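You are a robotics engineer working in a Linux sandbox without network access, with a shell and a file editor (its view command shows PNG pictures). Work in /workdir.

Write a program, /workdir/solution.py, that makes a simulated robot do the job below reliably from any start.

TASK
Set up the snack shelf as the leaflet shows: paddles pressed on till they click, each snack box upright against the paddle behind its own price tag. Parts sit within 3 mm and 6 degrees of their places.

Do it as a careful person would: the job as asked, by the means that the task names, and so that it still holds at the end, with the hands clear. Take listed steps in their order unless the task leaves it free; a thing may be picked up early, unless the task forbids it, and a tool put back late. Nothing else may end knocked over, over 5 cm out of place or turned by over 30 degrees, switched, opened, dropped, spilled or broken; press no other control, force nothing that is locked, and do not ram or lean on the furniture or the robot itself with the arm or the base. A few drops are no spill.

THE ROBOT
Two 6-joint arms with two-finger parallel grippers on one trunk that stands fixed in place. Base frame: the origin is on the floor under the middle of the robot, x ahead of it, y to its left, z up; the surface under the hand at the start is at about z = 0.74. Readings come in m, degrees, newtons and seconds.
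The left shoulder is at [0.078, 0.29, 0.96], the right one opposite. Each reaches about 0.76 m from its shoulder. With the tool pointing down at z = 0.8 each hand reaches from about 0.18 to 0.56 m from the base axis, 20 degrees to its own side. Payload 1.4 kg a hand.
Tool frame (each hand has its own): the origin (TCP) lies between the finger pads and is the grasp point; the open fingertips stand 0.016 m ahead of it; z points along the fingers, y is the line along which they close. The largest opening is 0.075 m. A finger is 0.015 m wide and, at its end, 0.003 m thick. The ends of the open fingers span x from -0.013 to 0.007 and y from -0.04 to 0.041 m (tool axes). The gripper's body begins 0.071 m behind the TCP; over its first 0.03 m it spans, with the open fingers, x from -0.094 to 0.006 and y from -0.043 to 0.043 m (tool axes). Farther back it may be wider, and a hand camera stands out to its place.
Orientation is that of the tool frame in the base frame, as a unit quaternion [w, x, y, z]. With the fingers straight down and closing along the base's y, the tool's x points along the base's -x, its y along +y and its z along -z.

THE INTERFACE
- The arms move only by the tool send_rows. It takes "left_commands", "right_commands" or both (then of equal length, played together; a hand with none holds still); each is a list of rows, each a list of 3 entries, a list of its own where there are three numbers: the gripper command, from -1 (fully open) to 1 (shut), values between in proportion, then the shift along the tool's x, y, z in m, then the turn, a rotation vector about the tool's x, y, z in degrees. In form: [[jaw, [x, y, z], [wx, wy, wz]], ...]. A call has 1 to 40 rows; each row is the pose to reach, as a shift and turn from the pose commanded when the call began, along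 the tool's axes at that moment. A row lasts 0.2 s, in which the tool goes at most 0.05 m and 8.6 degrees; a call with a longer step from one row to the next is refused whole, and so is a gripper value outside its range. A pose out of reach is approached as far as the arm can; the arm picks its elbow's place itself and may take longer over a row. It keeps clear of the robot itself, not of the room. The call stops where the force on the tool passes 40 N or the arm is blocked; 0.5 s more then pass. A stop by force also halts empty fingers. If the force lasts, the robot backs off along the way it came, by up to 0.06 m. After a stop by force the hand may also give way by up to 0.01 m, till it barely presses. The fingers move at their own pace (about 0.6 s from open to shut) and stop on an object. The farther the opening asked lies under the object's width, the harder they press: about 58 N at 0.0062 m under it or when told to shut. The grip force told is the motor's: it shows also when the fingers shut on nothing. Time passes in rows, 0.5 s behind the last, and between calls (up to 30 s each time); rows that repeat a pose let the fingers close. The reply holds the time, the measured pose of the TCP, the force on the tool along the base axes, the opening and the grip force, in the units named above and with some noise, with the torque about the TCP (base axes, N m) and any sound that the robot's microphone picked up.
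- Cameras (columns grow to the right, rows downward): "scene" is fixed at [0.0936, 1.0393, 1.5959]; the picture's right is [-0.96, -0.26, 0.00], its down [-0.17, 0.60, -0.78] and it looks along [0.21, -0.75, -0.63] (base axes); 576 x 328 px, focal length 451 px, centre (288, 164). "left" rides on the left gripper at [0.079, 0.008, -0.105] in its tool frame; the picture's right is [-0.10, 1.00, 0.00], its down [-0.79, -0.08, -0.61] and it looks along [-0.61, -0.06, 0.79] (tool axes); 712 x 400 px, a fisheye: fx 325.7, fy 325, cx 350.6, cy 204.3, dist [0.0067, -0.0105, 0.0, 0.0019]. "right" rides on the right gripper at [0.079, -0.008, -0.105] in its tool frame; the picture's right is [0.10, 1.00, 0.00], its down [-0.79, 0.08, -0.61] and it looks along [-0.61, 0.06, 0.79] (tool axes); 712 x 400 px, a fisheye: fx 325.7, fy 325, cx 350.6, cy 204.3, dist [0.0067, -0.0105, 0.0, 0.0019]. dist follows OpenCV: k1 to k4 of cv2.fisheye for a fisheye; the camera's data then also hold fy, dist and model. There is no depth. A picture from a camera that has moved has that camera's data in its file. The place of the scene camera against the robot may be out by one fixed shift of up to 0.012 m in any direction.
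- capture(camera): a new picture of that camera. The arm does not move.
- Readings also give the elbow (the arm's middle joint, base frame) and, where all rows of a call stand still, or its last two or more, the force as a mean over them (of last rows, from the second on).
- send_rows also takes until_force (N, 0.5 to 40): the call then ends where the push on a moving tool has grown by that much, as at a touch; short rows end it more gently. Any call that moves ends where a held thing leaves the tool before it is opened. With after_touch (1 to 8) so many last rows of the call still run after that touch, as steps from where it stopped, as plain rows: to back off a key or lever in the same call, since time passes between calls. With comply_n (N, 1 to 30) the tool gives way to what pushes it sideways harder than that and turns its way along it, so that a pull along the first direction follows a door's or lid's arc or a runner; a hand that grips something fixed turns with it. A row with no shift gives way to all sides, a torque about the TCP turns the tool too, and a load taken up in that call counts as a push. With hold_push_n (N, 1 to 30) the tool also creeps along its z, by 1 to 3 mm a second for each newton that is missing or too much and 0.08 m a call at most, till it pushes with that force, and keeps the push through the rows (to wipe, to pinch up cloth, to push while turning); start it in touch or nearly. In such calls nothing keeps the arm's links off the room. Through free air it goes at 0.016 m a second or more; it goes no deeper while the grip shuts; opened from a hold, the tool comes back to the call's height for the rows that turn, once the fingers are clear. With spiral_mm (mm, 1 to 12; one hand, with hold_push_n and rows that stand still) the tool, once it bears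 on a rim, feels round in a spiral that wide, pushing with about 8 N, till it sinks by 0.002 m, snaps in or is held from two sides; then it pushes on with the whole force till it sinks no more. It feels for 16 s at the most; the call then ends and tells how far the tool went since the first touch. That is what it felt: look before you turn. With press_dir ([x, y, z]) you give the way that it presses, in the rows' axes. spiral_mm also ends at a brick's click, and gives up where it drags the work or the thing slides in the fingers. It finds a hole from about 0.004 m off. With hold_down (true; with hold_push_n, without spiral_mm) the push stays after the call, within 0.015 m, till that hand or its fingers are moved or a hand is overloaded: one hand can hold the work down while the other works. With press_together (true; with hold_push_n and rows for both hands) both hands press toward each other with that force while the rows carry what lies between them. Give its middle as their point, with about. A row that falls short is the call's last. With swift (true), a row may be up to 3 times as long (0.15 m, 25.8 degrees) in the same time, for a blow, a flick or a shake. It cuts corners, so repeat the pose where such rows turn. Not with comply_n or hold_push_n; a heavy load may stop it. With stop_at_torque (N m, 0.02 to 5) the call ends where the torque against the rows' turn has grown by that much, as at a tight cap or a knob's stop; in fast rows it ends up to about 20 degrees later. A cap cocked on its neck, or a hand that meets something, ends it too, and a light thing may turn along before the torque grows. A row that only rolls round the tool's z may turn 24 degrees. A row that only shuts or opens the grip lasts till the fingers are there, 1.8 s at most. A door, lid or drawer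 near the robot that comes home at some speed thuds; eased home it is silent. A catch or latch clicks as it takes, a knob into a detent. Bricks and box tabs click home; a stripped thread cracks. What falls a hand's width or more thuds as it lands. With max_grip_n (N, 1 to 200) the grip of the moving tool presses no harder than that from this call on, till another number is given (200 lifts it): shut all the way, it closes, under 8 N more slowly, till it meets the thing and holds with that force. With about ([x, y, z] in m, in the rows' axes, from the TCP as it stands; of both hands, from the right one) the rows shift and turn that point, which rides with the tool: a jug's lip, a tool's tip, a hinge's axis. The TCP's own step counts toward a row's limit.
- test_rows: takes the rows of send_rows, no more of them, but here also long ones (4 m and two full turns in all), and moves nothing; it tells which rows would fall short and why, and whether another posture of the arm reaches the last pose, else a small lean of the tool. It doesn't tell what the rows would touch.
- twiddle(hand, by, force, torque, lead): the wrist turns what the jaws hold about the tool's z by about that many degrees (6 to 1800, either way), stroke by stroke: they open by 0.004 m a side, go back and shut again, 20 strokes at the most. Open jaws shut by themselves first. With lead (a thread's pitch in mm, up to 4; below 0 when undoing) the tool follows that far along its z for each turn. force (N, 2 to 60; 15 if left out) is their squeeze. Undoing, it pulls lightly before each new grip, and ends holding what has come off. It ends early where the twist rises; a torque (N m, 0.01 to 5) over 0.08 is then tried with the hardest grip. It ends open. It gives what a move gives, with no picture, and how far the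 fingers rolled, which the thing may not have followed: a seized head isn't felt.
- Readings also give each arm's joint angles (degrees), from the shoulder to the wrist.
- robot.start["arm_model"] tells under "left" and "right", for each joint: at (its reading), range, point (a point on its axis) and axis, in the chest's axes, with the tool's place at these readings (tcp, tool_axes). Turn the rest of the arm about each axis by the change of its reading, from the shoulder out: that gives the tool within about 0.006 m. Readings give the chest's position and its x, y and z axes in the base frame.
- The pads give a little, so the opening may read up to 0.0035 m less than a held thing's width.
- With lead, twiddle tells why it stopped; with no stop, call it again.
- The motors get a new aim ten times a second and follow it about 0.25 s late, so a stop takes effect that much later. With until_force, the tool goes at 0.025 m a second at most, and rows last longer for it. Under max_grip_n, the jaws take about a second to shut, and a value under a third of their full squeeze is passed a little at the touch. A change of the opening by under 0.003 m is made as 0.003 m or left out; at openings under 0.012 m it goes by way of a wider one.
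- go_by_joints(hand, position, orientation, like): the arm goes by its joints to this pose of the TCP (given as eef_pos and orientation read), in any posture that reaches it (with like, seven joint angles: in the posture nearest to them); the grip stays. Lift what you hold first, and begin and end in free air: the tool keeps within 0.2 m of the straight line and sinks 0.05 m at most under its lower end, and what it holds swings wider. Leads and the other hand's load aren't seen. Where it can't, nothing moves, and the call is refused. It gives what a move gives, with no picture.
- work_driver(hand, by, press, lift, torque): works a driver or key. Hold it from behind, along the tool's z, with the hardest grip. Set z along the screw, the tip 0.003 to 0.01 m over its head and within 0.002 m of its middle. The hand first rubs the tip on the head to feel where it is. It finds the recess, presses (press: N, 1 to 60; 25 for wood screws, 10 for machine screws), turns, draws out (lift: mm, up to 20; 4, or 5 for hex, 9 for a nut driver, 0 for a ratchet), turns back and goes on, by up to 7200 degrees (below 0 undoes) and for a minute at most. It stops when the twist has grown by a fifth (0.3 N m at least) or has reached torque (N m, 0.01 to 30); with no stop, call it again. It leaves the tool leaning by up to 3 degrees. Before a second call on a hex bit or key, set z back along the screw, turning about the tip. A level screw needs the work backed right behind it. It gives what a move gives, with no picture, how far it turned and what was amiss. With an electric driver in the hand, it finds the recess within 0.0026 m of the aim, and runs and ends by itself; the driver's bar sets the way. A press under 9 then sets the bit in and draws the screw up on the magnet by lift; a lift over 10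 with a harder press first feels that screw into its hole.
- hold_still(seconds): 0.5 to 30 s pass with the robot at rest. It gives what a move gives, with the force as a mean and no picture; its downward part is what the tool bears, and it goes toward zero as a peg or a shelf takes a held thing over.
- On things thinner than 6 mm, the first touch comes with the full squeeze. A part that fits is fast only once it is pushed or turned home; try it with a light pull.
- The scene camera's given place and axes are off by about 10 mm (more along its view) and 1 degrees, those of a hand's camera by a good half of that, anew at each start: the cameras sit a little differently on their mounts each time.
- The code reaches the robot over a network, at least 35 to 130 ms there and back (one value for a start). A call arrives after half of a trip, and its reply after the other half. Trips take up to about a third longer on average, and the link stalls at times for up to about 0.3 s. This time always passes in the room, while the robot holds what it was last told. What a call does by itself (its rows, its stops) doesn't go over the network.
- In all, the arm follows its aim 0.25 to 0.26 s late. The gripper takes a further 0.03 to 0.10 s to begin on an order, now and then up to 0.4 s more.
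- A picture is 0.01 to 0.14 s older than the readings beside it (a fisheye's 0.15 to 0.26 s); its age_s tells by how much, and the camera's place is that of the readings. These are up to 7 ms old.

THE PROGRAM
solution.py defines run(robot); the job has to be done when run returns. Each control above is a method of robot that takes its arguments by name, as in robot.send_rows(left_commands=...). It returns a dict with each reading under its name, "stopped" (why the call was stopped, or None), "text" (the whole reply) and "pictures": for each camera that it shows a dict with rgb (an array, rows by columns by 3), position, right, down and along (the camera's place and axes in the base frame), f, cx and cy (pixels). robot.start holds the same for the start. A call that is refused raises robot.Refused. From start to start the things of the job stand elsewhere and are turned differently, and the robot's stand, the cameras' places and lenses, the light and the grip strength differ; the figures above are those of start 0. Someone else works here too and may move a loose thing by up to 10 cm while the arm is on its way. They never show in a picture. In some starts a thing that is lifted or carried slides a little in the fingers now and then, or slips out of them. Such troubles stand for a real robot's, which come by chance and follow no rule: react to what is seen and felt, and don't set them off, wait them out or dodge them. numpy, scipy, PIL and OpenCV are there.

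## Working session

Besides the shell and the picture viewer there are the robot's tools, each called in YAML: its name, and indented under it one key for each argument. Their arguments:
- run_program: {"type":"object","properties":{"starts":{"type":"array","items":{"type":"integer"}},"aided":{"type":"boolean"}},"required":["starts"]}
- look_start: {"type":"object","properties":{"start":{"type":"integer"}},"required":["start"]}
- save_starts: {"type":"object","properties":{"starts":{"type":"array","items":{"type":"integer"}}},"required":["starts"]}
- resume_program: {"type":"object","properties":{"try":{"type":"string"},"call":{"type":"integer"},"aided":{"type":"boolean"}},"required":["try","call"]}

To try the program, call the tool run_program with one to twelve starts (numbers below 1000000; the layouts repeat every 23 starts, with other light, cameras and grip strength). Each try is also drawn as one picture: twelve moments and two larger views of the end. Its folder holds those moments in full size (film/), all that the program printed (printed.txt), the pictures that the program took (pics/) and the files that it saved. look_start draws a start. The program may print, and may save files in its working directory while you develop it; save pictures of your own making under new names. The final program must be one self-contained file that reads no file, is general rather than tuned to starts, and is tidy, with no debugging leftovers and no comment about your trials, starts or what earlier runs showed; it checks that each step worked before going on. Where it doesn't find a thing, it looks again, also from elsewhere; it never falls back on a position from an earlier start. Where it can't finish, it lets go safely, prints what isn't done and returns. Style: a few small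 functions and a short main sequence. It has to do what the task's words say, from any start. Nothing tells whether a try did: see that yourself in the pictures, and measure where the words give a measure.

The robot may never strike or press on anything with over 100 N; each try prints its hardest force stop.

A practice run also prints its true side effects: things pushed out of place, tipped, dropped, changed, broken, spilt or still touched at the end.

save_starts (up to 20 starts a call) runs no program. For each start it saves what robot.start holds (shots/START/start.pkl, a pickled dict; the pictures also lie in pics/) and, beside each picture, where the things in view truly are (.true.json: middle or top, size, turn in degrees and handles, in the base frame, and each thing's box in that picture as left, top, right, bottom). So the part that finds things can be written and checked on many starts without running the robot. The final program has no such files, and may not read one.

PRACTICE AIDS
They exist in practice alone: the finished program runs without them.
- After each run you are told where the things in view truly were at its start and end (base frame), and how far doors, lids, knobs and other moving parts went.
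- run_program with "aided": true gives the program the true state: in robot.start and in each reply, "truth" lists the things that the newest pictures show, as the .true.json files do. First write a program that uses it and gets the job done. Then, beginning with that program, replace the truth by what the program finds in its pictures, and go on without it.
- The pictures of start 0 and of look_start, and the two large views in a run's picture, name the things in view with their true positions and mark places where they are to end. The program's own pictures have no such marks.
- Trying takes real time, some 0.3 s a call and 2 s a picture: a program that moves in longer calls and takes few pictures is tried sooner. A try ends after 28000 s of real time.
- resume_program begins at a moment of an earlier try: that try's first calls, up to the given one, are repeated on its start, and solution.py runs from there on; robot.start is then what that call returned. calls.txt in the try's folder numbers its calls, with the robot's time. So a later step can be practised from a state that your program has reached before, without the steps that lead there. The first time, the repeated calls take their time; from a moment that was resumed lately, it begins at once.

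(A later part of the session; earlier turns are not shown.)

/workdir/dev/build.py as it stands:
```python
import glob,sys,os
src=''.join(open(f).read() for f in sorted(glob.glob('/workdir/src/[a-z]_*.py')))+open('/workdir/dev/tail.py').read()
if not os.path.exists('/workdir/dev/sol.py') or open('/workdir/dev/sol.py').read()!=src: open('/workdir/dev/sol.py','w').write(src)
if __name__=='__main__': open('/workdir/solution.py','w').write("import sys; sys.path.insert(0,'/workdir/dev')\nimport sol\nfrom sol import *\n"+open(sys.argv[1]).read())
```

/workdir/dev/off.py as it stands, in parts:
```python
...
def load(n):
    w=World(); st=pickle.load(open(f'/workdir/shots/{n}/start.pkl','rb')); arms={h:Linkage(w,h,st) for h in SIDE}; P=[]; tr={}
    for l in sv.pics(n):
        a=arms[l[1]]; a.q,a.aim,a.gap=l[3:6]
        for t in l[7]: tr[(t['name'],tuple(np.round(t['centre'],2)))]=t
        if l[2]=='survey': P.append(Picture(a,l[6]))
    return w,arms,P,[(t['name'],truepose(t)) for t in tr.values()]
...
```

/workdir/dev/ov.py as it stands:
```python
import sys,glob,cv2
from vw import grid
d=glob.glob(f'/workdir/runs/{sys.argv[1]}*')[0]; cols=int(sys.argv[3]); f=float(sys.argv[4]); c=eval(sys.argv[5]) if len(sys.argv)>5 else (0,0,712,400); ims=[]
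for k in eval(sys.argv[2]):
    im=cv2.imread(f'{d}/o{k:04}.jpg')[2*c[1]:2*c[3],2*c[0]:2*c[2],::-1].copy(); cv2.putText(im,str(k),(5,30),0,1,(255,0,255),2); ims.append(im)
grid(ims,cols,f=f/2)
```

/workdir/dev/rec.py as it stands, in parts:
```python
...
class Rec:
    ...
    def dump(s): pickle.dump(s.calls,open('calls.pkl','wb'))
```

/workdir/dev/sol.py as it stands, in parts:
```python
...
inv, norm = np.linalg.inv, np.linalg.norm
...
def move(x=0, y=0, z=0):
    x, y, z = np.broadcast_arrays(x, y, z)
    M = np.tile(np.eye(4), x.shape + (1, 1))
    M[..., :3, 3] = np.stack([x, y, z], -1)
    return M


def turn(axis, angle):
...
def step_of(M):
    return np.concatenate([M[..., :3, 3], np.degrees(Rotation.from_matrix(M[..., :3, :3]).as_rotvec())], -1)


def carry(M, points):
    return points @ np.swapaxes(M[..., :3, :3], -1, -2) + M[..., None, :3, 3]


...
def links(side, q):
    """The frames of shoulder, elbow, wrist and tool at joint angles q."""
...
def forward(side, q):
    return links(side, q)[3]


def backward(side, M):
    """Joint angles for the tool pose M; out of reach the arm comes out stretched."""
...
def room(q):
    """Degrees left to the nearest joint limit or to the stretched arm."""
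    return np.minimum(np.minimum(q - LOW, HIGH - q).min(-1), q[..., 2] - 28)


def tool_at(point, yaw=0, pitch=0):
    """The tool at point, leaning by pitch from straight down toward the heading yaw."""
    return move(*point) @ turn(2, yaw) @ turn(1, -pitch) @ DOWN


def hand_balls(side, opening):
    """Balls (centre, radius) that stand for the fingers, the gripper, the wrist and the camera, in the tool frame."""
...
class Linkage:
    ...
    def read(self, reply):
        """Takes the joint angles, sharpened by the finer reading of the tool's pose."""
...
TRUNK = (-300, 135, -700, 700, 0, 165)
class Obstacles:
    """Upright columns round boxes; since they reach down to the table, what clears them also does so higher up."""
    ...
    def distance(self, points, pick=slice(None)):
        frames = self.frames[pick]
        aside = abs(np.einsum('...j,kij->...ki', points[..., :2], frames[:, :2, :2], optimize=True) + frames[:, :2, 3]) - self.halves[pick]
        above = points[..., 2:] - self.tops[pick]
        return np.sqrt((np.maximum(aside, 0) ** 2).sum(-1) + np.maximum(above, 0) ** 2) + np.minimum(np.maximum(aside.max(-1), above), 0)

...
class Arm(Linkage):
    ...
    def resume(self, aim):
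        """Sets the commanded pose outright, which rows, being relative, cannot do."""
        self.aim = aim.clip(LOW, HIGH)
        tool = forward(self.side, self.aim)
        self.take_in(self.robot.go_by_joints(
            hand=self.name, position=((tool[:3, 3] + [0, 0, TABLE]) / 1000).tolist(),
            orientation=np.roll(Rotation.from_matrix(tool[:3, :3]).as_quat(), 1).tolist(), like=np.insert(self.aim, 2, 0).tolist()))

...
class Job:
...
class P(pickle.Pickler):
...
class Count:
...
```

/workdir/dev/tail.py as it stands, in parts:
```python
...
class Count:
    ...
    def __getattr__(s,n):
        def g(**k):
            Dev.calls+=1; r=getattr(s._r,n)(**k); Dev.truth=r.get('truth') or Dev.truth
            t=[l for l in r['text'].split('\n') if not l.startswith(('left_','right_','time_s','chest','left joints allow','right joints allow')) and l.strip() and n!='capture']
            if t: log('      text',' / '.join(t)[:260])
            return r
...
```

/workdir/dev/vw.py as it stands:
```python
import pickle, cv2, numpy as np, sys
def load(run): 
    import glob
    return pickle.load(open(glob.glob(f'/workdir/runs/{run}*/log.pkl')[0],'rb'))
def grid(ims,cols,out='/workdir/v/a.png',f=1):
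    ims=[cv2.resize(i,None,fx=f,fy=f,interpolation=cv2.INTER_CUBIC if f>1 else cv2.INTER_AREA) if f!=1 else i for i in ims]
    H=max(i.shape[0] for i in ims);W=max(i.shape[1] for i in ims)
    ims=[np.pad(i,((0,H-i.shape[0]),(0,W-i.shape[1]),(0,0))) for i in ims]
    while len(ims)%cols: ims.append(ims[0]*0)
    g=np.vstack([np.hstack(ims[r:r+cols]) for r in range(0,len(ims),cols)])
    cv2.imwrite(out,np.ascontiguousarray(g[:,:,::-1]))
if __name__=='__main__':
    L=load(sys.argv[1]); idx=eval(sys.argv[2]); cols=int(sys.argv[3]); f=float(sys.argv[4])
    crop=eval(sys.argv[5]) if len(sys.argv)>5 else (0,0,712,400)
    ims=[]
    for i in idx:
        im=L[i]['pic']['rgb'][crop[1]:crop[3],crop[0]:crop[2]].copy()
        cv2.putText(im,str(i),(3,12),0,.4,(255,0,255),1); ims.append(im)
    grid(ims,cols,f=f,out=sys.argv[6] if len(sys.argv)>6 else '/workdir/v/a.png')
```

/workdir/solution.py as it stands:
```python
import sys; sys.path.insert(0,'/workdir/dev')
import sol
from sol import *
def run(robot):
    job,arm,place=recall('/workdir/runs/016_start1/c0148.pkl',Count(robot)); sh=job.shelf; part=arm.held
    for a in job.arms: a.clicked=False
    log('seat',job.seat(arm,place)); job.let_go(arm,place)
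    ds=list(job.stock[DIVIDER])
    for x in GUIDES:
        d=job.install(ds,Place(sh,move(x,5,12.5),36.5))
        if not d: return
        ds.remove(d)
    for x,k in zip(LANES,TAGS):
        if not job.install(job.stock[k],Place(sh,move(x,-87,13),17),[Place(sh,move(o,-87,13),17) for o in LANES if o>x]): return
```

```bash
cd /workdir; sed -i "s/'left joints allow','right joints allow'/'left joints allow','right joints allow','stops so far'/" dev/tail.py; ./lg 019 206 999 "stops so far" | head -120
```

```text
[206] fit shelf 0.85 n196 s0.9
[206] fit track 0.68 n274 s0.6
[206] fit divider 0.90 n81 s0.5
[206] released [ 0.1 -0. 0. -0.1 -0. 0.2] True
[206] PLAN yellow tag 8.0 left 4 to [431.4 146.5 13.2]
[209] fit green tag 0.81 n30 s1.8
[209] fit red tag 0.54 n33 s1.2
[209] fit yellow tag 0.90 n33 s0.4
[210] settle [-9.7 -7.6 -1.9 13.8 -1.6 13.4] [ 10.6 15.5 -9.6 -13.3 13.3 6.9]
[211] fit green tag 0.86 n30 s1.9
[211] fit red tag 0.58 n32 s1.0
[211] fit yellow tag 0.86 n22 s0.6
[211] hover miss [-1.7 10.5 -7.3 -0.9 0.4 -2. ]
[212] settle [-7.7 -3.8 -4.4 9.1 -5.2 10.1] [ 13.6 17.4 -7.3 -16.3 15.9 3.9]
[213] fit green tag 0.96 n28 s0.4
[213] fit red tag 0.51 n34 s1.0
[213] fit yellow tag 1.00 n22 s0.4
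[213] hover miss [-3.2 6.3 -3.7 -0.2 -0. -1.4]
[214] settle [-4.3 -4.4 4.7 6.6 0.4 7.3] [ 15.7 19.6 -9.7 -19.3 15.8 0.9]
[215] fit green tag 0.89 n27 s0.3
[215] fit red tag 0.57 n32 s1.1
[215] fit yellow tag 0.91 n21 s0.4
[215] hover miss [ 2.2 3.3 -3.3 -0.3 0.6 -1.1]
[217] grip [-2.7 -2.8 1.7 0.4 -0.5 1. ] 3.2 31.5
[219] fit green tag 0.74 n29 s1.1
[219] fit red tag 0.65 n34 s1.7
[219] fit yellow tag 0.95 n18 s0.6
[219] CHECKPOINT
[221] fit track 0.96 n54 s2.6
[221] fit divider 0.03 n59 s0.2
[221] fit yellow tag 0.86 n19 s0.4
[221] fit shelf 0.89 n133 s5.8
[222] settle [ -3. 10.9 -11.3 12.5 -2.6 -8.3] [ 17.2 16.6 12. -22.3 17. 3.9]
[223] fit track 0.00 n0 s0.0
[223] fit divider 0.64 n53 s2.8
[223] fit yellow tag 0.90 n17 s0.9
[223] fit shelf 0.88 n226 s2.9
[223] above [ 0.9 -1.2 19.3 0.6 0.3 -1.9] [ 2.3 19.1 19.4]
[224] settle [-0.1 9.2 -8.9 8.6 3.1 -4.8] [ 17.3 13.6 15. -25.3 15.5 6.3]
[224] above [ 1.3 -0.6 19.4 0.5 -0.5 -0.1] [ 1.5 19.2 19.6]
[225] settle [-0.4 6.6 -2. 4. 1.6 0.1] [ 17.5 10.6 16. -27.3 14.7 6.2]
[225] above [ 0.9 2.2 19. 0.9 -0.2 0.1] [ 2.4 18.8 19.1]
[226] settle [-1. 4.9 -4.6 6.6 1.6 -5. ] [ 18. 8.2 18.3 -30.3 13.9 8.7]
[226] above [ 1.2 0.1 20.9 0.2 -0.2 -0.1] [ 1.2 20.8 21. ]
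[227] plunge [-7.1 -1.5 18.6 -0.1 2.8 -0.1] [ 7.3 17.4 19.9] ([-2.5, 0.4, 6.9])
[228] fit track 0.00 n0 s0.0
[228] fit divider 0.67 n56 s1.6
[228] fit yellow tag 0.73 n15 s0.4
[228] fit shelf 0.89 n185 s1.8
[228] seen [-6.3 -2.2 18.4 -0.6 2.7 0. ] [ 6.7 17.2 19.6]
[229] settle [ 2.6 3.9 3.4 -1.8 -0.1 4.6] [ 16.7 6.2 16.5 -29.4 14. 6.4]
[229] above [-1.4 4.3 19.4 1. -0.1 0. ] [ 4.5 19.4 19.5]
[230] settle [-1. -2.4 2.2 -2.6 0.3 -1.6] [ 17.2 7.4 15.5 -28.1 13.8 7.2]
[230] above [ 0.7 -0.7 23.8 -0.4 -0. 0. ] [ 1.1 23.8 23.8]
[231] plunge [-3.7 -2.7 18.7 -0.7 1.5 0.1] [ 4.7 18. 19.4] ([-2.3, 2.2, 6.5])
[232] settle [-1.6 1.3 3.4 -2.2 0.3 -0.2] [ 18. 6.8 13.8 -27. 13.7 7.3]
[232] above [ 1.3 1.6 20.9 0.3 -0.1 0.2] [ 2. 20.9 21. ]
[233] settle [-0.7 1.5 -2.4 1.5 -0.3 -1. ] [ 18.3 6. 14.9 -27.7 13.8 7.8]
[233] above [ 0.3 -0.7 22.9 -0. 0. 0. ] [ 0.9 22.9 22.9]
[234] plunge [ 0. 0.2 17.2 0.5 0. 0.1] [ 0.1 17.2 17.2] ([-0.7, 3. , 9.6])
[235] settle [ 1.9 1.3 -2.3 1.7 3. -3.5] [ 17.3 5.4 16.1 -28.6 12.4 9.6]
[236] fit track 0.00 n0 s0.0
[236] fit divider 0.85 n53 s1.6
[236] fit yellow tag 1.00 n15 s0.4
[236] fit shelf 0.92 n181 s1.9
[236] above [ 0.3 -0.8 21.6 -0.5 -0.8 -0.3] [ 1. 21.2 21.9]
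[237] plunge [ 5.7 -5.5 17.5 -0.2 1.8 1.5] [ 8.5 16.7 18.3] ([-2. , -1.1, 5.7])
[238] fit track 0.00 n0 s0.0
[238] fit divider 0.85 n50 s0.6
[238] fit yellow tag 1.00 n14 s0.8
[238] fit shelf 0.96 n234 s2.2
[238] seen [ 4.2 -5.4 17.5 -0.3 2.1 1.5] [ 7.5 16.5 18.4]
[239] settle [ 1.1 0.2 -4.7 5.6 -0.5 -1.1] [ 16.8 5.3 18.4 -31.4 12.6 10.1]
[239] above [-0.9 -0.6 24.6 0.1 0.1 -0.1] [ 1.2 24.6 24.7]
[240] plunge [ 7.7 -6.3 18.5 -0.3 1.3 1.6] [10.5 17.9 19. ] ([0.4, 0.4, 6.3])
[241] settle [-1.7 5.2 -3.9 3.7 -0.7 -2.1] [ 17.6 2.7 20.4 -33.2 13. 11.1]
[241] above [ 1. -0.1 21.2 0.3 0. 0.1] [ 1. 21.2 21.2]
[242] plunge [-2.2 -2.1 18.6 -0.3 0.7 0.2] [ 3.2 18.3 18.9] ([0. , 2.2, 7.4])
[243] settle [ 1. -0.9 -1. -0.1 1.5 0.7] [ 17.1 3.2 20.9 -33.2 12.2 10.8]
[244] fit track 1.00 n50 s1.1
[244] fit divider 0.63 n54 s3.4
[244] fit yellow tag 1.00 n19 s0.4
[244] fit shelf 0.90 n165 s3.7
[244] above [-1.8 -0.5 23.8 -0.3 0. -0.2] [ 1.9 23.8 23.8]
[245] settle [ 1. -1.2 4.1 -6.1 1.3 5.9] [ 16.6 3.8 18.8 -30.2 11.6 7.8]
[245] above [-0.3 1. 22.2 0.2 -0.1 0.2] [ 1.1 22.2 22.3]
[246] plunge [ 2.5 0.9 18. 0.2 2.2 0.7] [ 2.8 17. 18.9] ([-3.8, -0.9, 5.8])
[247] fit track 0.00 n0 s0.0
[247] fit divider 0.74 n51 s1.4
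[247] fit yellow tag 0.89 n19 s0.3
[247] fit shelf 0.93 n227 s1.8
[247] seen [ 2.1 0.8 17.6 0.1 2.2 0.4] [ 2.3 16.6 18.6]
[248] settle [-0.3 -2.5 -2.4 4. -2.3 -3.4] [ 16.7 5. 20. -32.2 12.7 9.5]
[248] above [-0.3 -1.1 25.9 -0.3 0.2 -0.1] [ 1.3 25.8 26. ]
[249] settle [-0.1 -3. 5.1 -4.6 0.1 2.2] [ 16.8 6.6 17.5 -29.9 12.7 8.4]
[249] above [ 0.2 1.1 23.2 -0. 0. 0.1] [ 1.1 23.2 23.2]
[250] plunge [-1.8 0.9 17. -0.5 0.8 -0.3] [ 2. 16.6 17.4] ([-1.9, 1.6, 8.3])
[251] settle [-1. 2.7 1.9 -1.6 -0.1 -1. ] [ 17.3 5.2 16.5 -29.1 12.8 8.9]
[251] above [ 0.9 1.3 20.6 0.2 -0. 0.1] [ 1.5 20.6 20.7]
[252] settle [ 1.9 2.7 -4.2 2.5 -0.3 -3. ] [ 16.4 3.9 18.6 -30.3 12.9 10.4]
[252] above [-1.4 -0.8 22.8 -0.2 0. -0.3] [ 1.7 22.8 22.8]
[253] settle [-3. 2.5 -1.4 1.3 -4.2 -2.4] [ 17.8 2.6 19.3 -30.9 15. 11.6]
[253] above [ 0.8 -0.4 22.8 0.1 0.4 0.1] [ 1. 22.6 23. ]
[254] plunge [-0. 0.2 17.2 0.8 0.8 0.6] [ 0.4 16.8 17.6] ([2.1, 4.9, 8.6])
```

```bash
cd /workdir/dev; python3 ov.py 019 "[221,223,244,247]" 2 1.6 "(180,40,540,300)"
```

```text
(no output)
```

View /workdir/v/a.png

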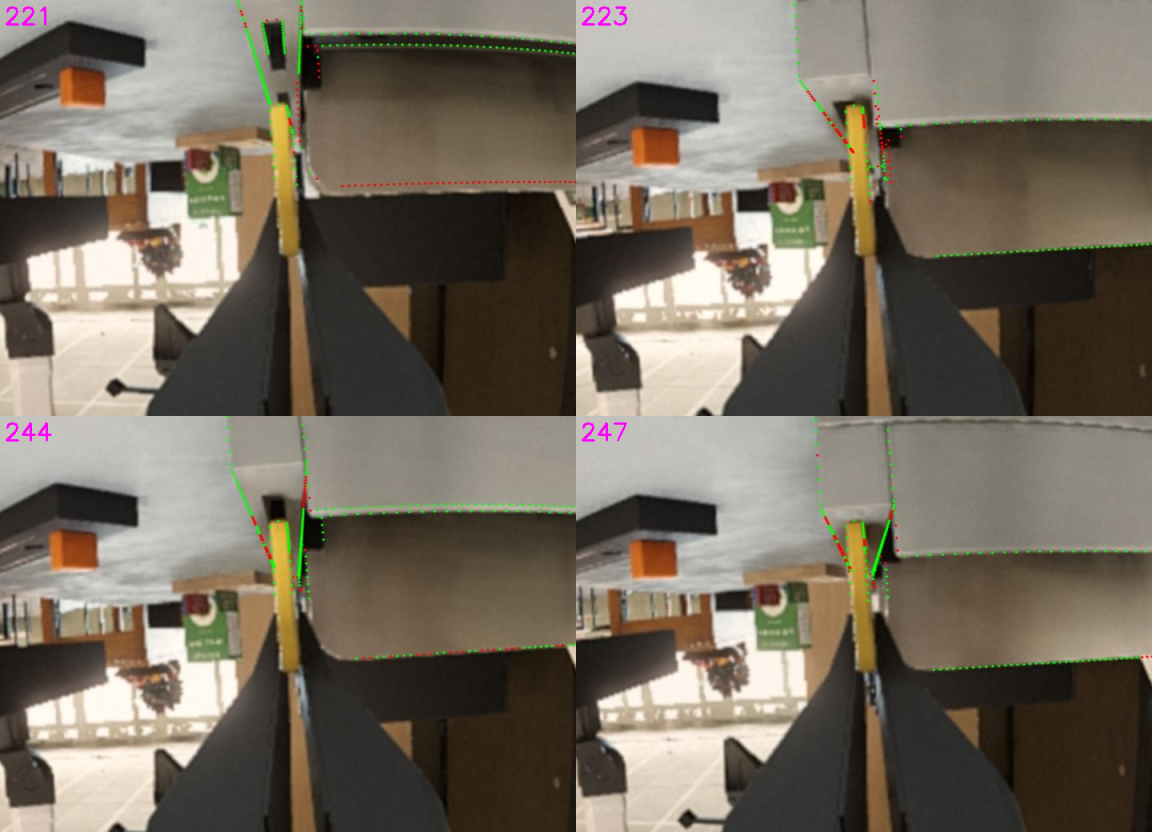

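```bash
cd /workdir/dev; python3 ov.py 019 "[209,211,215,219]" 2 2.2 "(230,50,490,230)"
```

```text
(no output)
```

View /workdir/v/a.png

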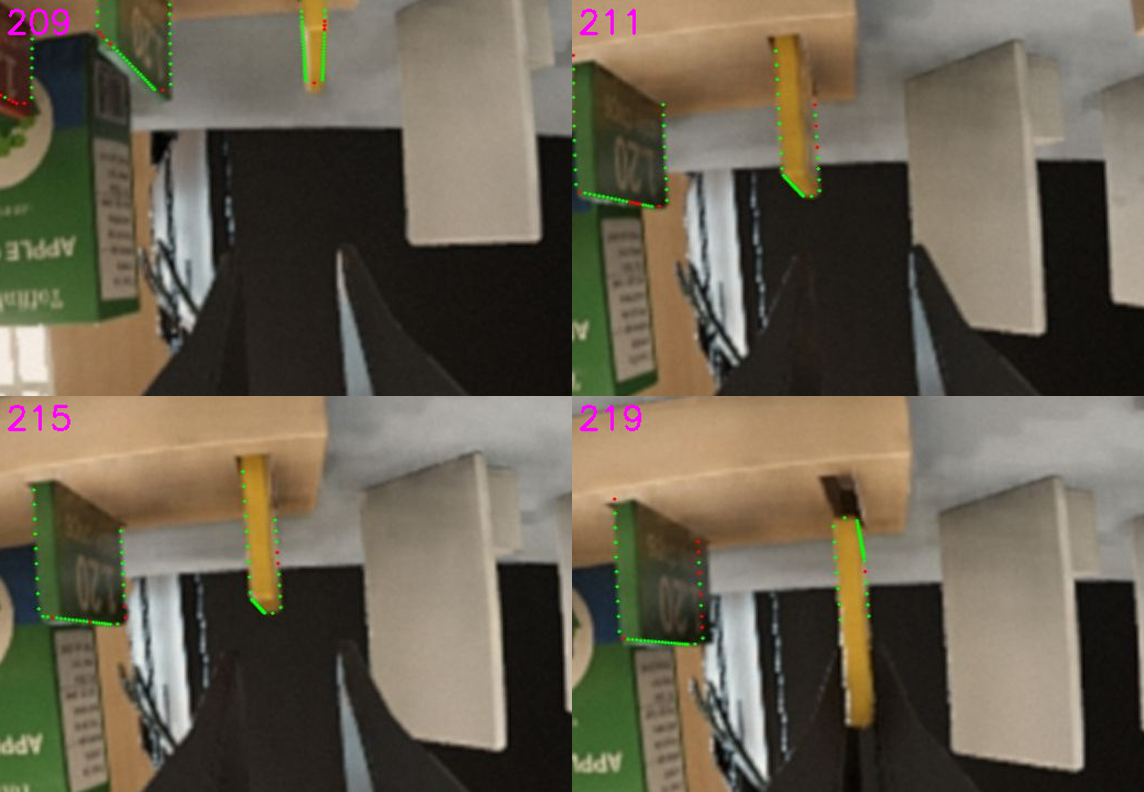

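```bash
cd /workdir; grep -n -B6 -A6 "short by" runs/01[23]*/log.txt | grep -v " fit " | cut -c1-330 | head -40; grep -h "short" -r runs/00*/printed.txt | cut -c1-250 | sort | uniq | head
```

```text
runs/012_start1/log.txt-345-[128]   seen [-0.3  0.5  1.7 -0.1  0.  -0.2] [0.8 1.5 1.9]
runs/012_start1/log.txt-346-[129]       text left joints allow a turn about the tool's z of: [20.0, -210.0]
runs/012_start1/log.txt-347-[129] above [-0.2  2.2  2.6 -0.1 -0.1  0.1] [2.3 2.5 2.8]
runs/012_start1/log.txt:348:[130]       text left hand out of reach, approached as far as the arm can: row 5 (row 5: the arm would meet the robot's body; short by 0.004 m and 1.0 degrees) / left joints allow a turn about the tool's z of: [20.0, -210.0]
runs/012_start1/log.txt-349-[130] plunge [-0.6  2.9  1.9  0.2  0.   0.2] [3.1 1.7 2.2] (array([1., 2., 7.]), [])
runs/012_start1/log.txt-353-[131]   seen [-0.6  2.9  1.9  0.1  0.   0.2] [3.1 1.7 2.1]
runs/012_start1/log.txt-354-[132]       text left joints allow a turn about the tool's z of: [20.0, -210.0]
--
runs/013_start1/log.txt-4-[115]    settle [-2.2 -1.   3.1  0.6 -4.  -1.8] [  7.6  12.5   9.  -10.3  12.5   9.9]
runs/013_start1/log.txt-8-[116] above [-2.2  0.2  2.1 -0.4  0.3  0. ] [2.3 1.5 2.8]
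runs/013_start1/log.txt:9:[117]       text left hand out of reach, approached as far as the arm can: row 4 (row 4: the arm would meet the robot's body; short by 0.004 m and 0.0 degrees)
runs/013_start1/log.txt-10-[117] plunge [-2.2  1.3  1.8 -0.1  0.2  0.1] [2.7 1.6 2.1] (array([ 1.1, -0.2,  5.8]), [])
runs/013_start1/log.txt-14-[118]   seen [-2.2  1.3  1.8 -0.2  0.2  0.1] [2.7 1.5 2.1]
runs/013_start1/log.txt-15-[119] home 2 [ 1.8  1.1  3.7 -0.1 -0.3  0.3] (array([-3.7,  6.5,  1.9]), [])
```

View /workdir/runs/019_start1/film.png

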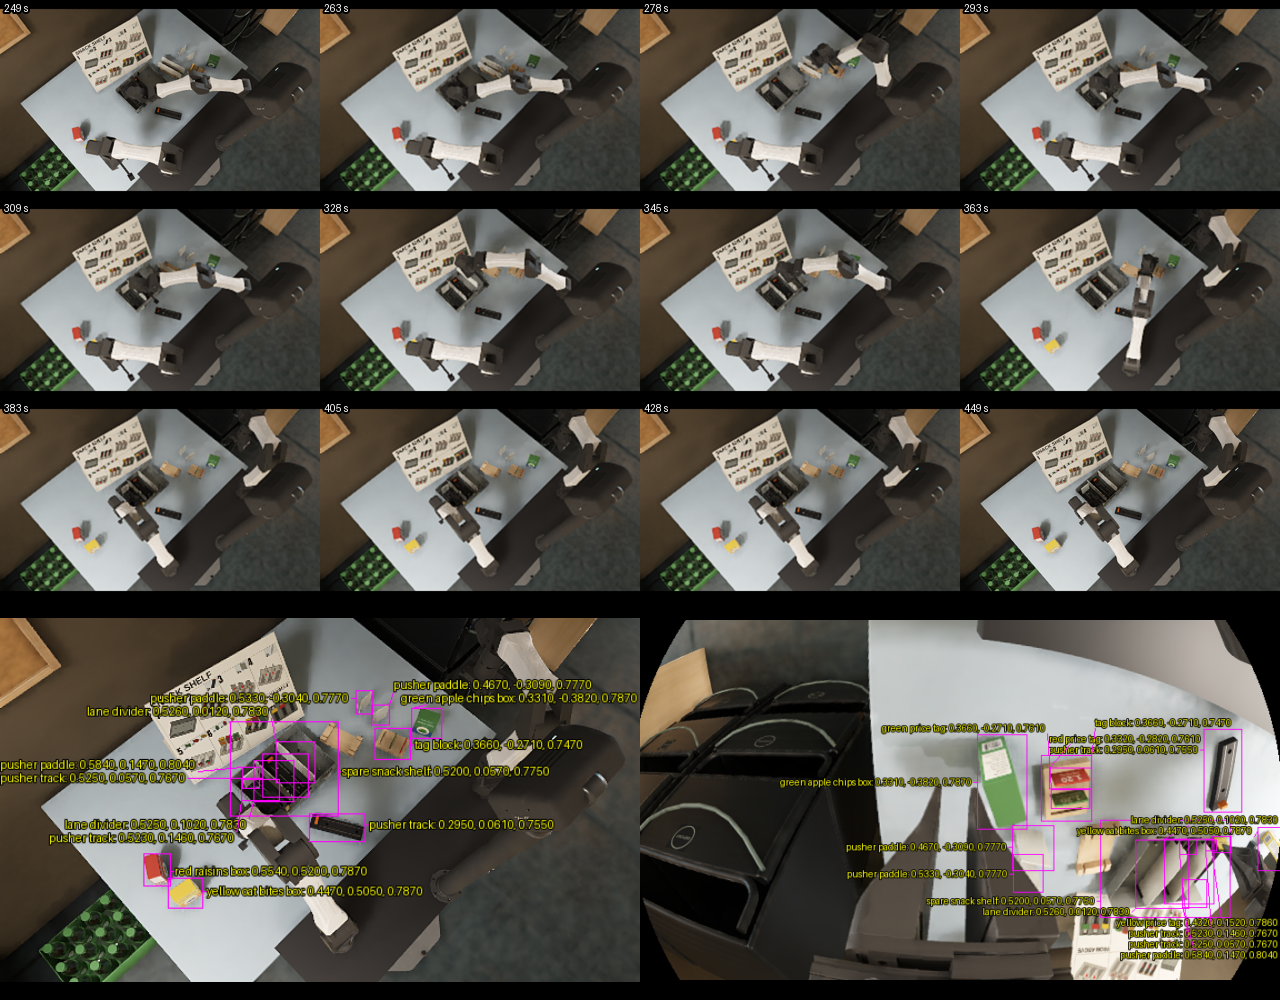

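```bash
cd /workdir/dev; cat > x5.py <<'E'
def run(robot):
    job=Job(Count(robot)); R=[]; rng=np.random.default_rng(0)
    for arm in job.arms[:1]:
        arm.resume(arm.q); home=forward(arm.side,arm.aim)
        for k in range(140):
            y=rng.uniform(-250,550); T=tool_at((420,y,rng.choice([5,40,90,200])),rng.uniform(-90,90),rng.uniform(-10,60))@turn(2,rng.choice([0,0,90,-90])+rng.uniform(-20,20))
            Ts=move(-np.arange(0,300,10.))@T; q=backward(arm.side,Ts); Ts=Ts[:np.argmin(np.r_[room(q)>1,False])]
            if len(Ts)<5: continue
            st=step_of(inv(home)@np.r_[[move(z=250-T[2,3])@T],Ts])
            try: r=robot.test_rows(left_commands=[[-1,(s[:3]/1000).tolist(),s[3:].tolist()] for s in st])
            except robot.Refused as e: continue
            R.append((Ts,r['text']))
    pickle.dump(R,open('R.pkl','wb'))
E
python3 build.py x5.py
```

```text
(no output)
```

run_program:
  starts: [1]

```text
start 1: the program ran to its end; ended at 11 s after 100 calls; force stops 0; side effects: none; picture: runs/020_start1/film.png
truly, at the start (base frame, m): spare snack shelf middle [0.52, 0.057, 0.775], turned -89.0 degrees; lane divider middle [0.485, -0.143, 0.775], turned -76.0 degrees; lane divider middle [0.495, -0.186, 0.775], turned -76.0 degrees; pusher track middle [0.312, 0.31, 0.755], turned 159.0 degrees; yellow price tag middle [0.401, -0.265, 0.761], turned -74.0 degrees; yellow oat bites box middle [0.447, 0.505, 0.787], turned -98.0 degrees; pusher track middle [0.54, 0.285, 0.755], turned -105.0 degrees; red price tag middle [0.332, -0.285, 0.761], turned -74.0 degrees; red raisins box middle [0.554, 0.52, 0.787], turned 153.0 degrees; pusher track middle [0.597, 0.404, 0.755], turned -104.0 degrees; green price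 tag middle [0.366, -0.275, 0.761], turned -74.0 degrees; green apple chips box middle [0.331, -0.382, 0.787], turned -155.0 degrees; pusher paddle middle [0.67, -0.322, 0.777], turned -59.0 degrees; pusher paddle middle [0.467, -0.309, 0.777], turned -102.0 degrees; pusher paddle middle [0.533, -0.304, 0.777], turned -85.0 degrees; tag block middle [0.366, -0.275, 0.747], turned -74.0 degrees
truly, at the end (base frame, m): spare snack shelf middle [0.52, 0.057, 0.775], turned -89.0 degrees; lane divider middle [0.485, -0.143, 0.775], turned -76.0 degrees; lane divider middle [0.495, -0.186, 0.775], turned -76.0 degrees; pusher track middle [0.312, 0.31, 0.755], turned 159.0 degrees; yellow price tag middle [0.401, -0.265, 0.761], turned -74.0 degrees; yellow oat bites box middle [0.447, 0.505, 0.787], turned -98.0 degrees; pusher track middle [0.54, 0.285, 0.755], turned -105.0 degrees; red price tag middle [0.332, -0.285, 0.761], turned -74.0 degrees; red raisins box middle [0.554, 0.52, 0.787], turned 153.0 degrees; pusher track middle [0.597, 0.404, 0.755], turned -104.0 degrees; green price tag middle [0.366, -0.275, 0.761], turned -74.0 degrees; green apple chips box middle [0.331, -0.382, 0.787], turned -155.0 degrees; pusher paddle middle [0.67, -0.322, 0.777], turned -59.0 degrees; pusher paddle middle [0.467, -0.309, 0.777], turned -102.0 degrees; pusher paddle middle [0.533, -0.304, 0.777], turned -85.0 degrees; tag block middle [0.366, -0.275, 0.747], turned -74.0 degrees
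```

```bash
cd /workdir/dev; cat > k3.py <<'E'
from off import *
import re,glob
R=pickle.load(open(glob.glob('/workdir/runs/020*/R.pkl')[0],'rb')); print(len(R))
for Ts,t in R[:4]: print(len(Ts),t[:400].replace('\n',' / '))
E
python3 k3.py
```

```text
99
30 left hand would fall short: row 23, 24, 25, 26, 27, 28, 29, 30, 31 (row 23: the arm would meet the robot's body; short by 0.012 m and 0.0 degrees; no clear posture reaches the last pose from here)
22 left hand would fall short: row 21, 22, 23 (row 21: the arm would meet the robot's body; short by 0.004 m and 0.0 degrees; no clear posture reaches the last pose from here; it does with the tool turned by [-6.0, 13.0, 2.0] degrees about the base axes)
30 left hand would fall short: row 1, 24, 25, 26, 27, 28, 29, 30, 31 (row 1: joint 4 at its end (1 is at the shoulder); short by 0.034 m and 12.0 degrees; no clear posture reaches the last pose from here)
25 left hand would fall short: row 22, 23, 24, 25, 26 (row 22: the arm would meet the robot's body; short by 0.01 m and 0.0 degrees; no clear posture reaches the last pose from here)
```

```bash
cd /workdir/dev; cat > k3.py <<'E'
from off import *
import re,glob
R=pickle.load(open(glob.glob('/workdir/runs/020*/R.pkl')[0],'rb')); out=[]
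for Ts,t in R:
    m=re.search(r"\(row (\d+): the arm would meet the robot's body; short by ([\d.]+)",t)
    if m and int(m[1])>2:
        T=move(float(m[2])*1000)@Ts[int(m[1])-2]; B=hand_balls(1,75); P=carry(T,B[:,:3]); q=backward(1,T); L=links(1,q)
        low=P[:,2]-B[:,3]<200; 
        d=Obstacles([(np.eye(4),np.reshape(TRUNK,(1,3,2)))]).distance(P)[:,0]-B[:,3]; i=d.argmin()
        out.append((d[i],P[i],B[i,3],T[:3,3],L[2][:3,3]))
    elif 'fall short' not in t:
        T=Ts[-1]; B=hand_balls(1,75); P=carry(T,B[:,:3]); d=Obstacles([(np.eye(4),np.reshape(TRUNK,(1,3,2)))]).distance(P)[:,0]-B[:,3]
        if d.min()<20: print('free',d.min().round(),P[d.argmin()].round())
for o in sorted(out,key=lambda o:-o[0]): print(*[np.round(x).astype(int) for x in o])
E
python3 k3.py | head -70
```

```text
free -5.0 [118. 172. 160.]
free 1.0 [113. 196. 166.]
free 4.0 [194. 116. 164.]
free -149.0 [ -1. 487.  34.]
free 17.0 [130. 103. 182.]
free 19.0 [ 98. 194. 184.]
free 17.0 [119. 462. 182.]
free 9.0 [ 95.  37. 174.]
free -56.0 [ 73. 508. 109.]
free -5.0 [ 116. -178.  160.]
free 10.0 [200. 171. 147.]
free 14.0 [ 95. 543. 179.]
free 16.0 [ 129. -167.  181.]
55 [189 265 173] 0 [197 232 200] [218 303 428]
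44 [192  75 106] 13 [282  84  40] [215 122 273]
39 [229 295 169] 55 [258 336   5] [222 296 243]
38 [164 315 189] 0 [210 319 200] [132 327 432]
36 [ 226 -148  102] 55 [ 337 -236    5] [204 -90 142]
33 [168 273  47] 0 [232 307   5] [240 237 237]
32 [185 213  94] 18 [295 233   5] [292 129 218]
32 [167 401  88] 0 [235 407  40] [213 363 280]
32 [185 391 104] 18 [297 331  40] [241 342 278]
31 [184 137 112] 18 [280 213  40] [272 181 283]
30 [183 155  77] 18 [286  88   5] [269 209 204]
29 [159 329 182] 0 [195 311 200] [133 288 436]
29 [182 395 111] 18 [295 346  40] [300 457 248]
29 [219 -97  96] 55 [ 363 -119    5] [199 -48 148]
29 [164 263 149] 0 [222 260  90] [228 187 321]
27 [175 -84 147] 13 [ 269 -107   90] [203 -44 317]
26 [179 136 159] 18 [221 202  40] [244 252 277]
26 [161 304 126] 0 [234 285  90] [192 338 323]
26 [161 449 114] 0 [234 480  90] [165 370 296]
25 [151 367 184] 0 [156 408 200] [ 63 419 418]
24 [177 -50 124] 18 [292 -38  40] [220  95 233]
24 [177 438  41] 18 [305 489   5] [205 449 222]
24 [177 137 118] 18 [235 201   5] [254 239 246]
23 [208 168 192] 55 [264 112  40] [170 201 247]
22 [128 202 187] 0 [153 232 200] [194 227 441]
22 [157 315 128] 0 [230 301  90] [201 369 319]
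22 [175 233 119] 18 [250 192   5] [290 174 245]
22 [157 254 133] 0 [226 235  90] [186 267 330]
22 [157 204 146] 0 [214 181  90] [234 242 324]
21 [156 -91 140] 0 [ 221 -108   90] [198  12 300]
21 [139 198 204] 18 [205 253  90] [235 286 330]
21 [156 375 135] 0 [226 369  90] [199 417 326]
21 [129 232 186] 0 [158 257 200] [116 314 431]
21 [174 331 124] 18 [266 400  40] [297 254 203]
20 [113 380 203] 18 [188 338  90] [231 327 330]
19 [154  94 139] 0 [221  87  90] [197 119 331]
18 [156 312 195] 18 [213 389  90] [220 409 334]
18 [145 282 180] 0 [184 288 200] [170 286 446]
18 [135  89 201] 18 [204 145  90] [233 171 332]
17 [152 480  80] 0 [216 516  40] [178 383 233]
17 [152 442 112] 0 [183 517  90] [198 403 296]
14 [146 240 195] 18 [208 166  90] [219 151 334]
11 [136 177 194] 18 [205 108  90] [219  96 334]
7 [137 357 172] 0 [174 411 200] [112 277 358]
3 [192  -7 179] 55 [242  81  40] [195 -15 252]
-4 [186  50 164] 55 [305  55  40] [165  91 222]
-4 [149 121 136] 18 [219  43  40] [222  47 284]
-7 [113 350 176] 18 [220 312  90] [228 478 252]
-10 [143 131 128] 18 [220  50  40] [215  72 283]
-24 [129 204 151] 18 [214 231  40] [219 289 275]
-28 [161 497 170] 55 [183 457   5] [159 494 245]
-43 [ 59  18 140] 18 [192  22  90] [138  17 327]
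-51 [102 177 131] 18 [208 207  40] [200 217 285]
-70 [ 83 462  59] 18 [214 445   5] [148 416 238]
```

```bash
cd /workdir; cat dev/g1.py; cat dev/f1.py; python3 - <<'E'
import re
def sub(path,*pairs):
    s=open(path).read()
    for a,b in pairs:
        assert s.count(a)==1,(path,a,s.count(a))
        s=s.replace(a,b)
    open(path,'w').write(s)
open('dev/ed.py','w').write('''def sub(path,*pairs):
    path='/workdir/src/'+path; s=open(path).read()
    for a,b in pairs:
        assert s.count(a)==1,(path,a,s.count(a))
        s=s.replace(a,b)
    open(path,'w').write(s)
def between(path,a,b,new):
    path='/workdir/src/'+path; s=open(path).read(); i=s.index(a); j=s.index(b,i) if b else len(s)
    open(path,'w').write(s[:i]+new+s[j:])
''')
E
```

```text
from off import *
import sys,p1
class R:
    def __init__(s,n): s.start=pickle.load(open(f'/workdir/shots/{n}/start.pkl','rb'))
for n in eval(sys.argv[1]):
    w=World(); arms=[Arm(R(n),w,h) for h in SIDE]; t0=time.time(); T={}
    for k,c,M in p1.layout(n):
        k={'block':'tag block','tag':c+' tag','box':c+' box'}.get(k,k); t=Thing(w,KINDS[k]); t.local=M; w.things.append(t); T.setdefault(k,[]).append(t)
    sh=T['shelf'][0]; out=[]
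    far=lambda xs,y,s:sorted(xs,key=lambda x:-norm((sh.pose()@move(x,y))[:2,3]-[60,300*s]))
    jobs=[('track',move(x,5,12.5)) for x in far(LANES,5,1)]+[('paddle',move(x,67,26)) for x in far(LANES,67,-1)]+[('divider',move(x,5,12.5)) for x in far(GUIDES,5,-1)]+[(c+' tag',move(x,-87,13)) for c,x in zip(COLOURS,LANES)]+[(c+' box',move(x,36,26)) for c,x in zip(COLOURS,LANES)]
    for i,(k,L) in enumerate(jobs):
        goal=Place(sh,L); stops=[Place(sh,l,15) for kk,l in jobs[i+1:] if kk[-3:]==k[-3:]] if k[-3:] in('tag','der') else None
        if not T.get(k): out.append('?'); continue
        c,t=min(((Planner(arms,t).plan(goal,stops)[0],t) for t in T[k]),key=lambda r:r[0]); T[k].remove(t); o=''
        for leg in range(4):
            cc,a,j,pl=Planner(arms,t).plan(goal,stops)
            if cc==np.inf: break
            o+=a.name[0].upper()+f'{t.kind.widths[j]}'; t.local=pl.pose(); 
            if norm(t.local[:3,3]-goal.pose()[:3,3])<1: break
        t.local=goal.pose(); out.append(f'{o}:{c:.0f}')
    print(n,*out,f'{time.time()-t0:.0f}s',flush=True)
from off import *
import sys
for n in eval(sys.argv[1]):
    t0=time.time(); w,arms,P,tr,sh=start(n); out=[]
    for k,c in [(LEAFLET,1)]+[(b,1) for b in BOXES]+[(TRACK,3),(BLOCK,1)]+[(b,1) for b in TAGS]+[(DIVIDER,2),(RACK,1),(PADDLE,3)]:
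        sol.DEBUG=len(sys.argv)>2 and k.name in sys.argv[2]
        if not find(w,[Thing(w,k) for _ in range(c)],P): out.append('MISS '+k.name)
    G=sh.pose()@inv([M for k,M in tr if kind(k)=='shelf'][0]); D=[M for k,M in tr if kind(k)=='divider']; R=(D[0]+D[1])/2; R[2,3]=0
    for t in w.things:
        c=[G@M@T for k,M in tr+[('rack',R)] if (kind(k) or k)==t.kind.name for T in t.kind.turns]
        e=step_of(inv(np.array(c))@t.pose()) if c else np.zeros((1,6)); e=e[norm(e,axis=1).argmin()]
        out.append(f'{t.kind.name[:2]}{t.note[1]*100:.0f}'+(f'!({norm(e[:3]):.0f},{norm(e[3:]):.0f})' if norm(e)>7 else ''))
    print(n,step_of(inv(sh.pose())@G@sh.pose())[[0,1,5]],*out,f'{time.time()-t0:.0f}s',flush=True)
    pickle.dump((w,arms,P) if not [p.forget() for p in P][0] else 0,open(f'/tmp/w{n}.pkl','wb'))
```

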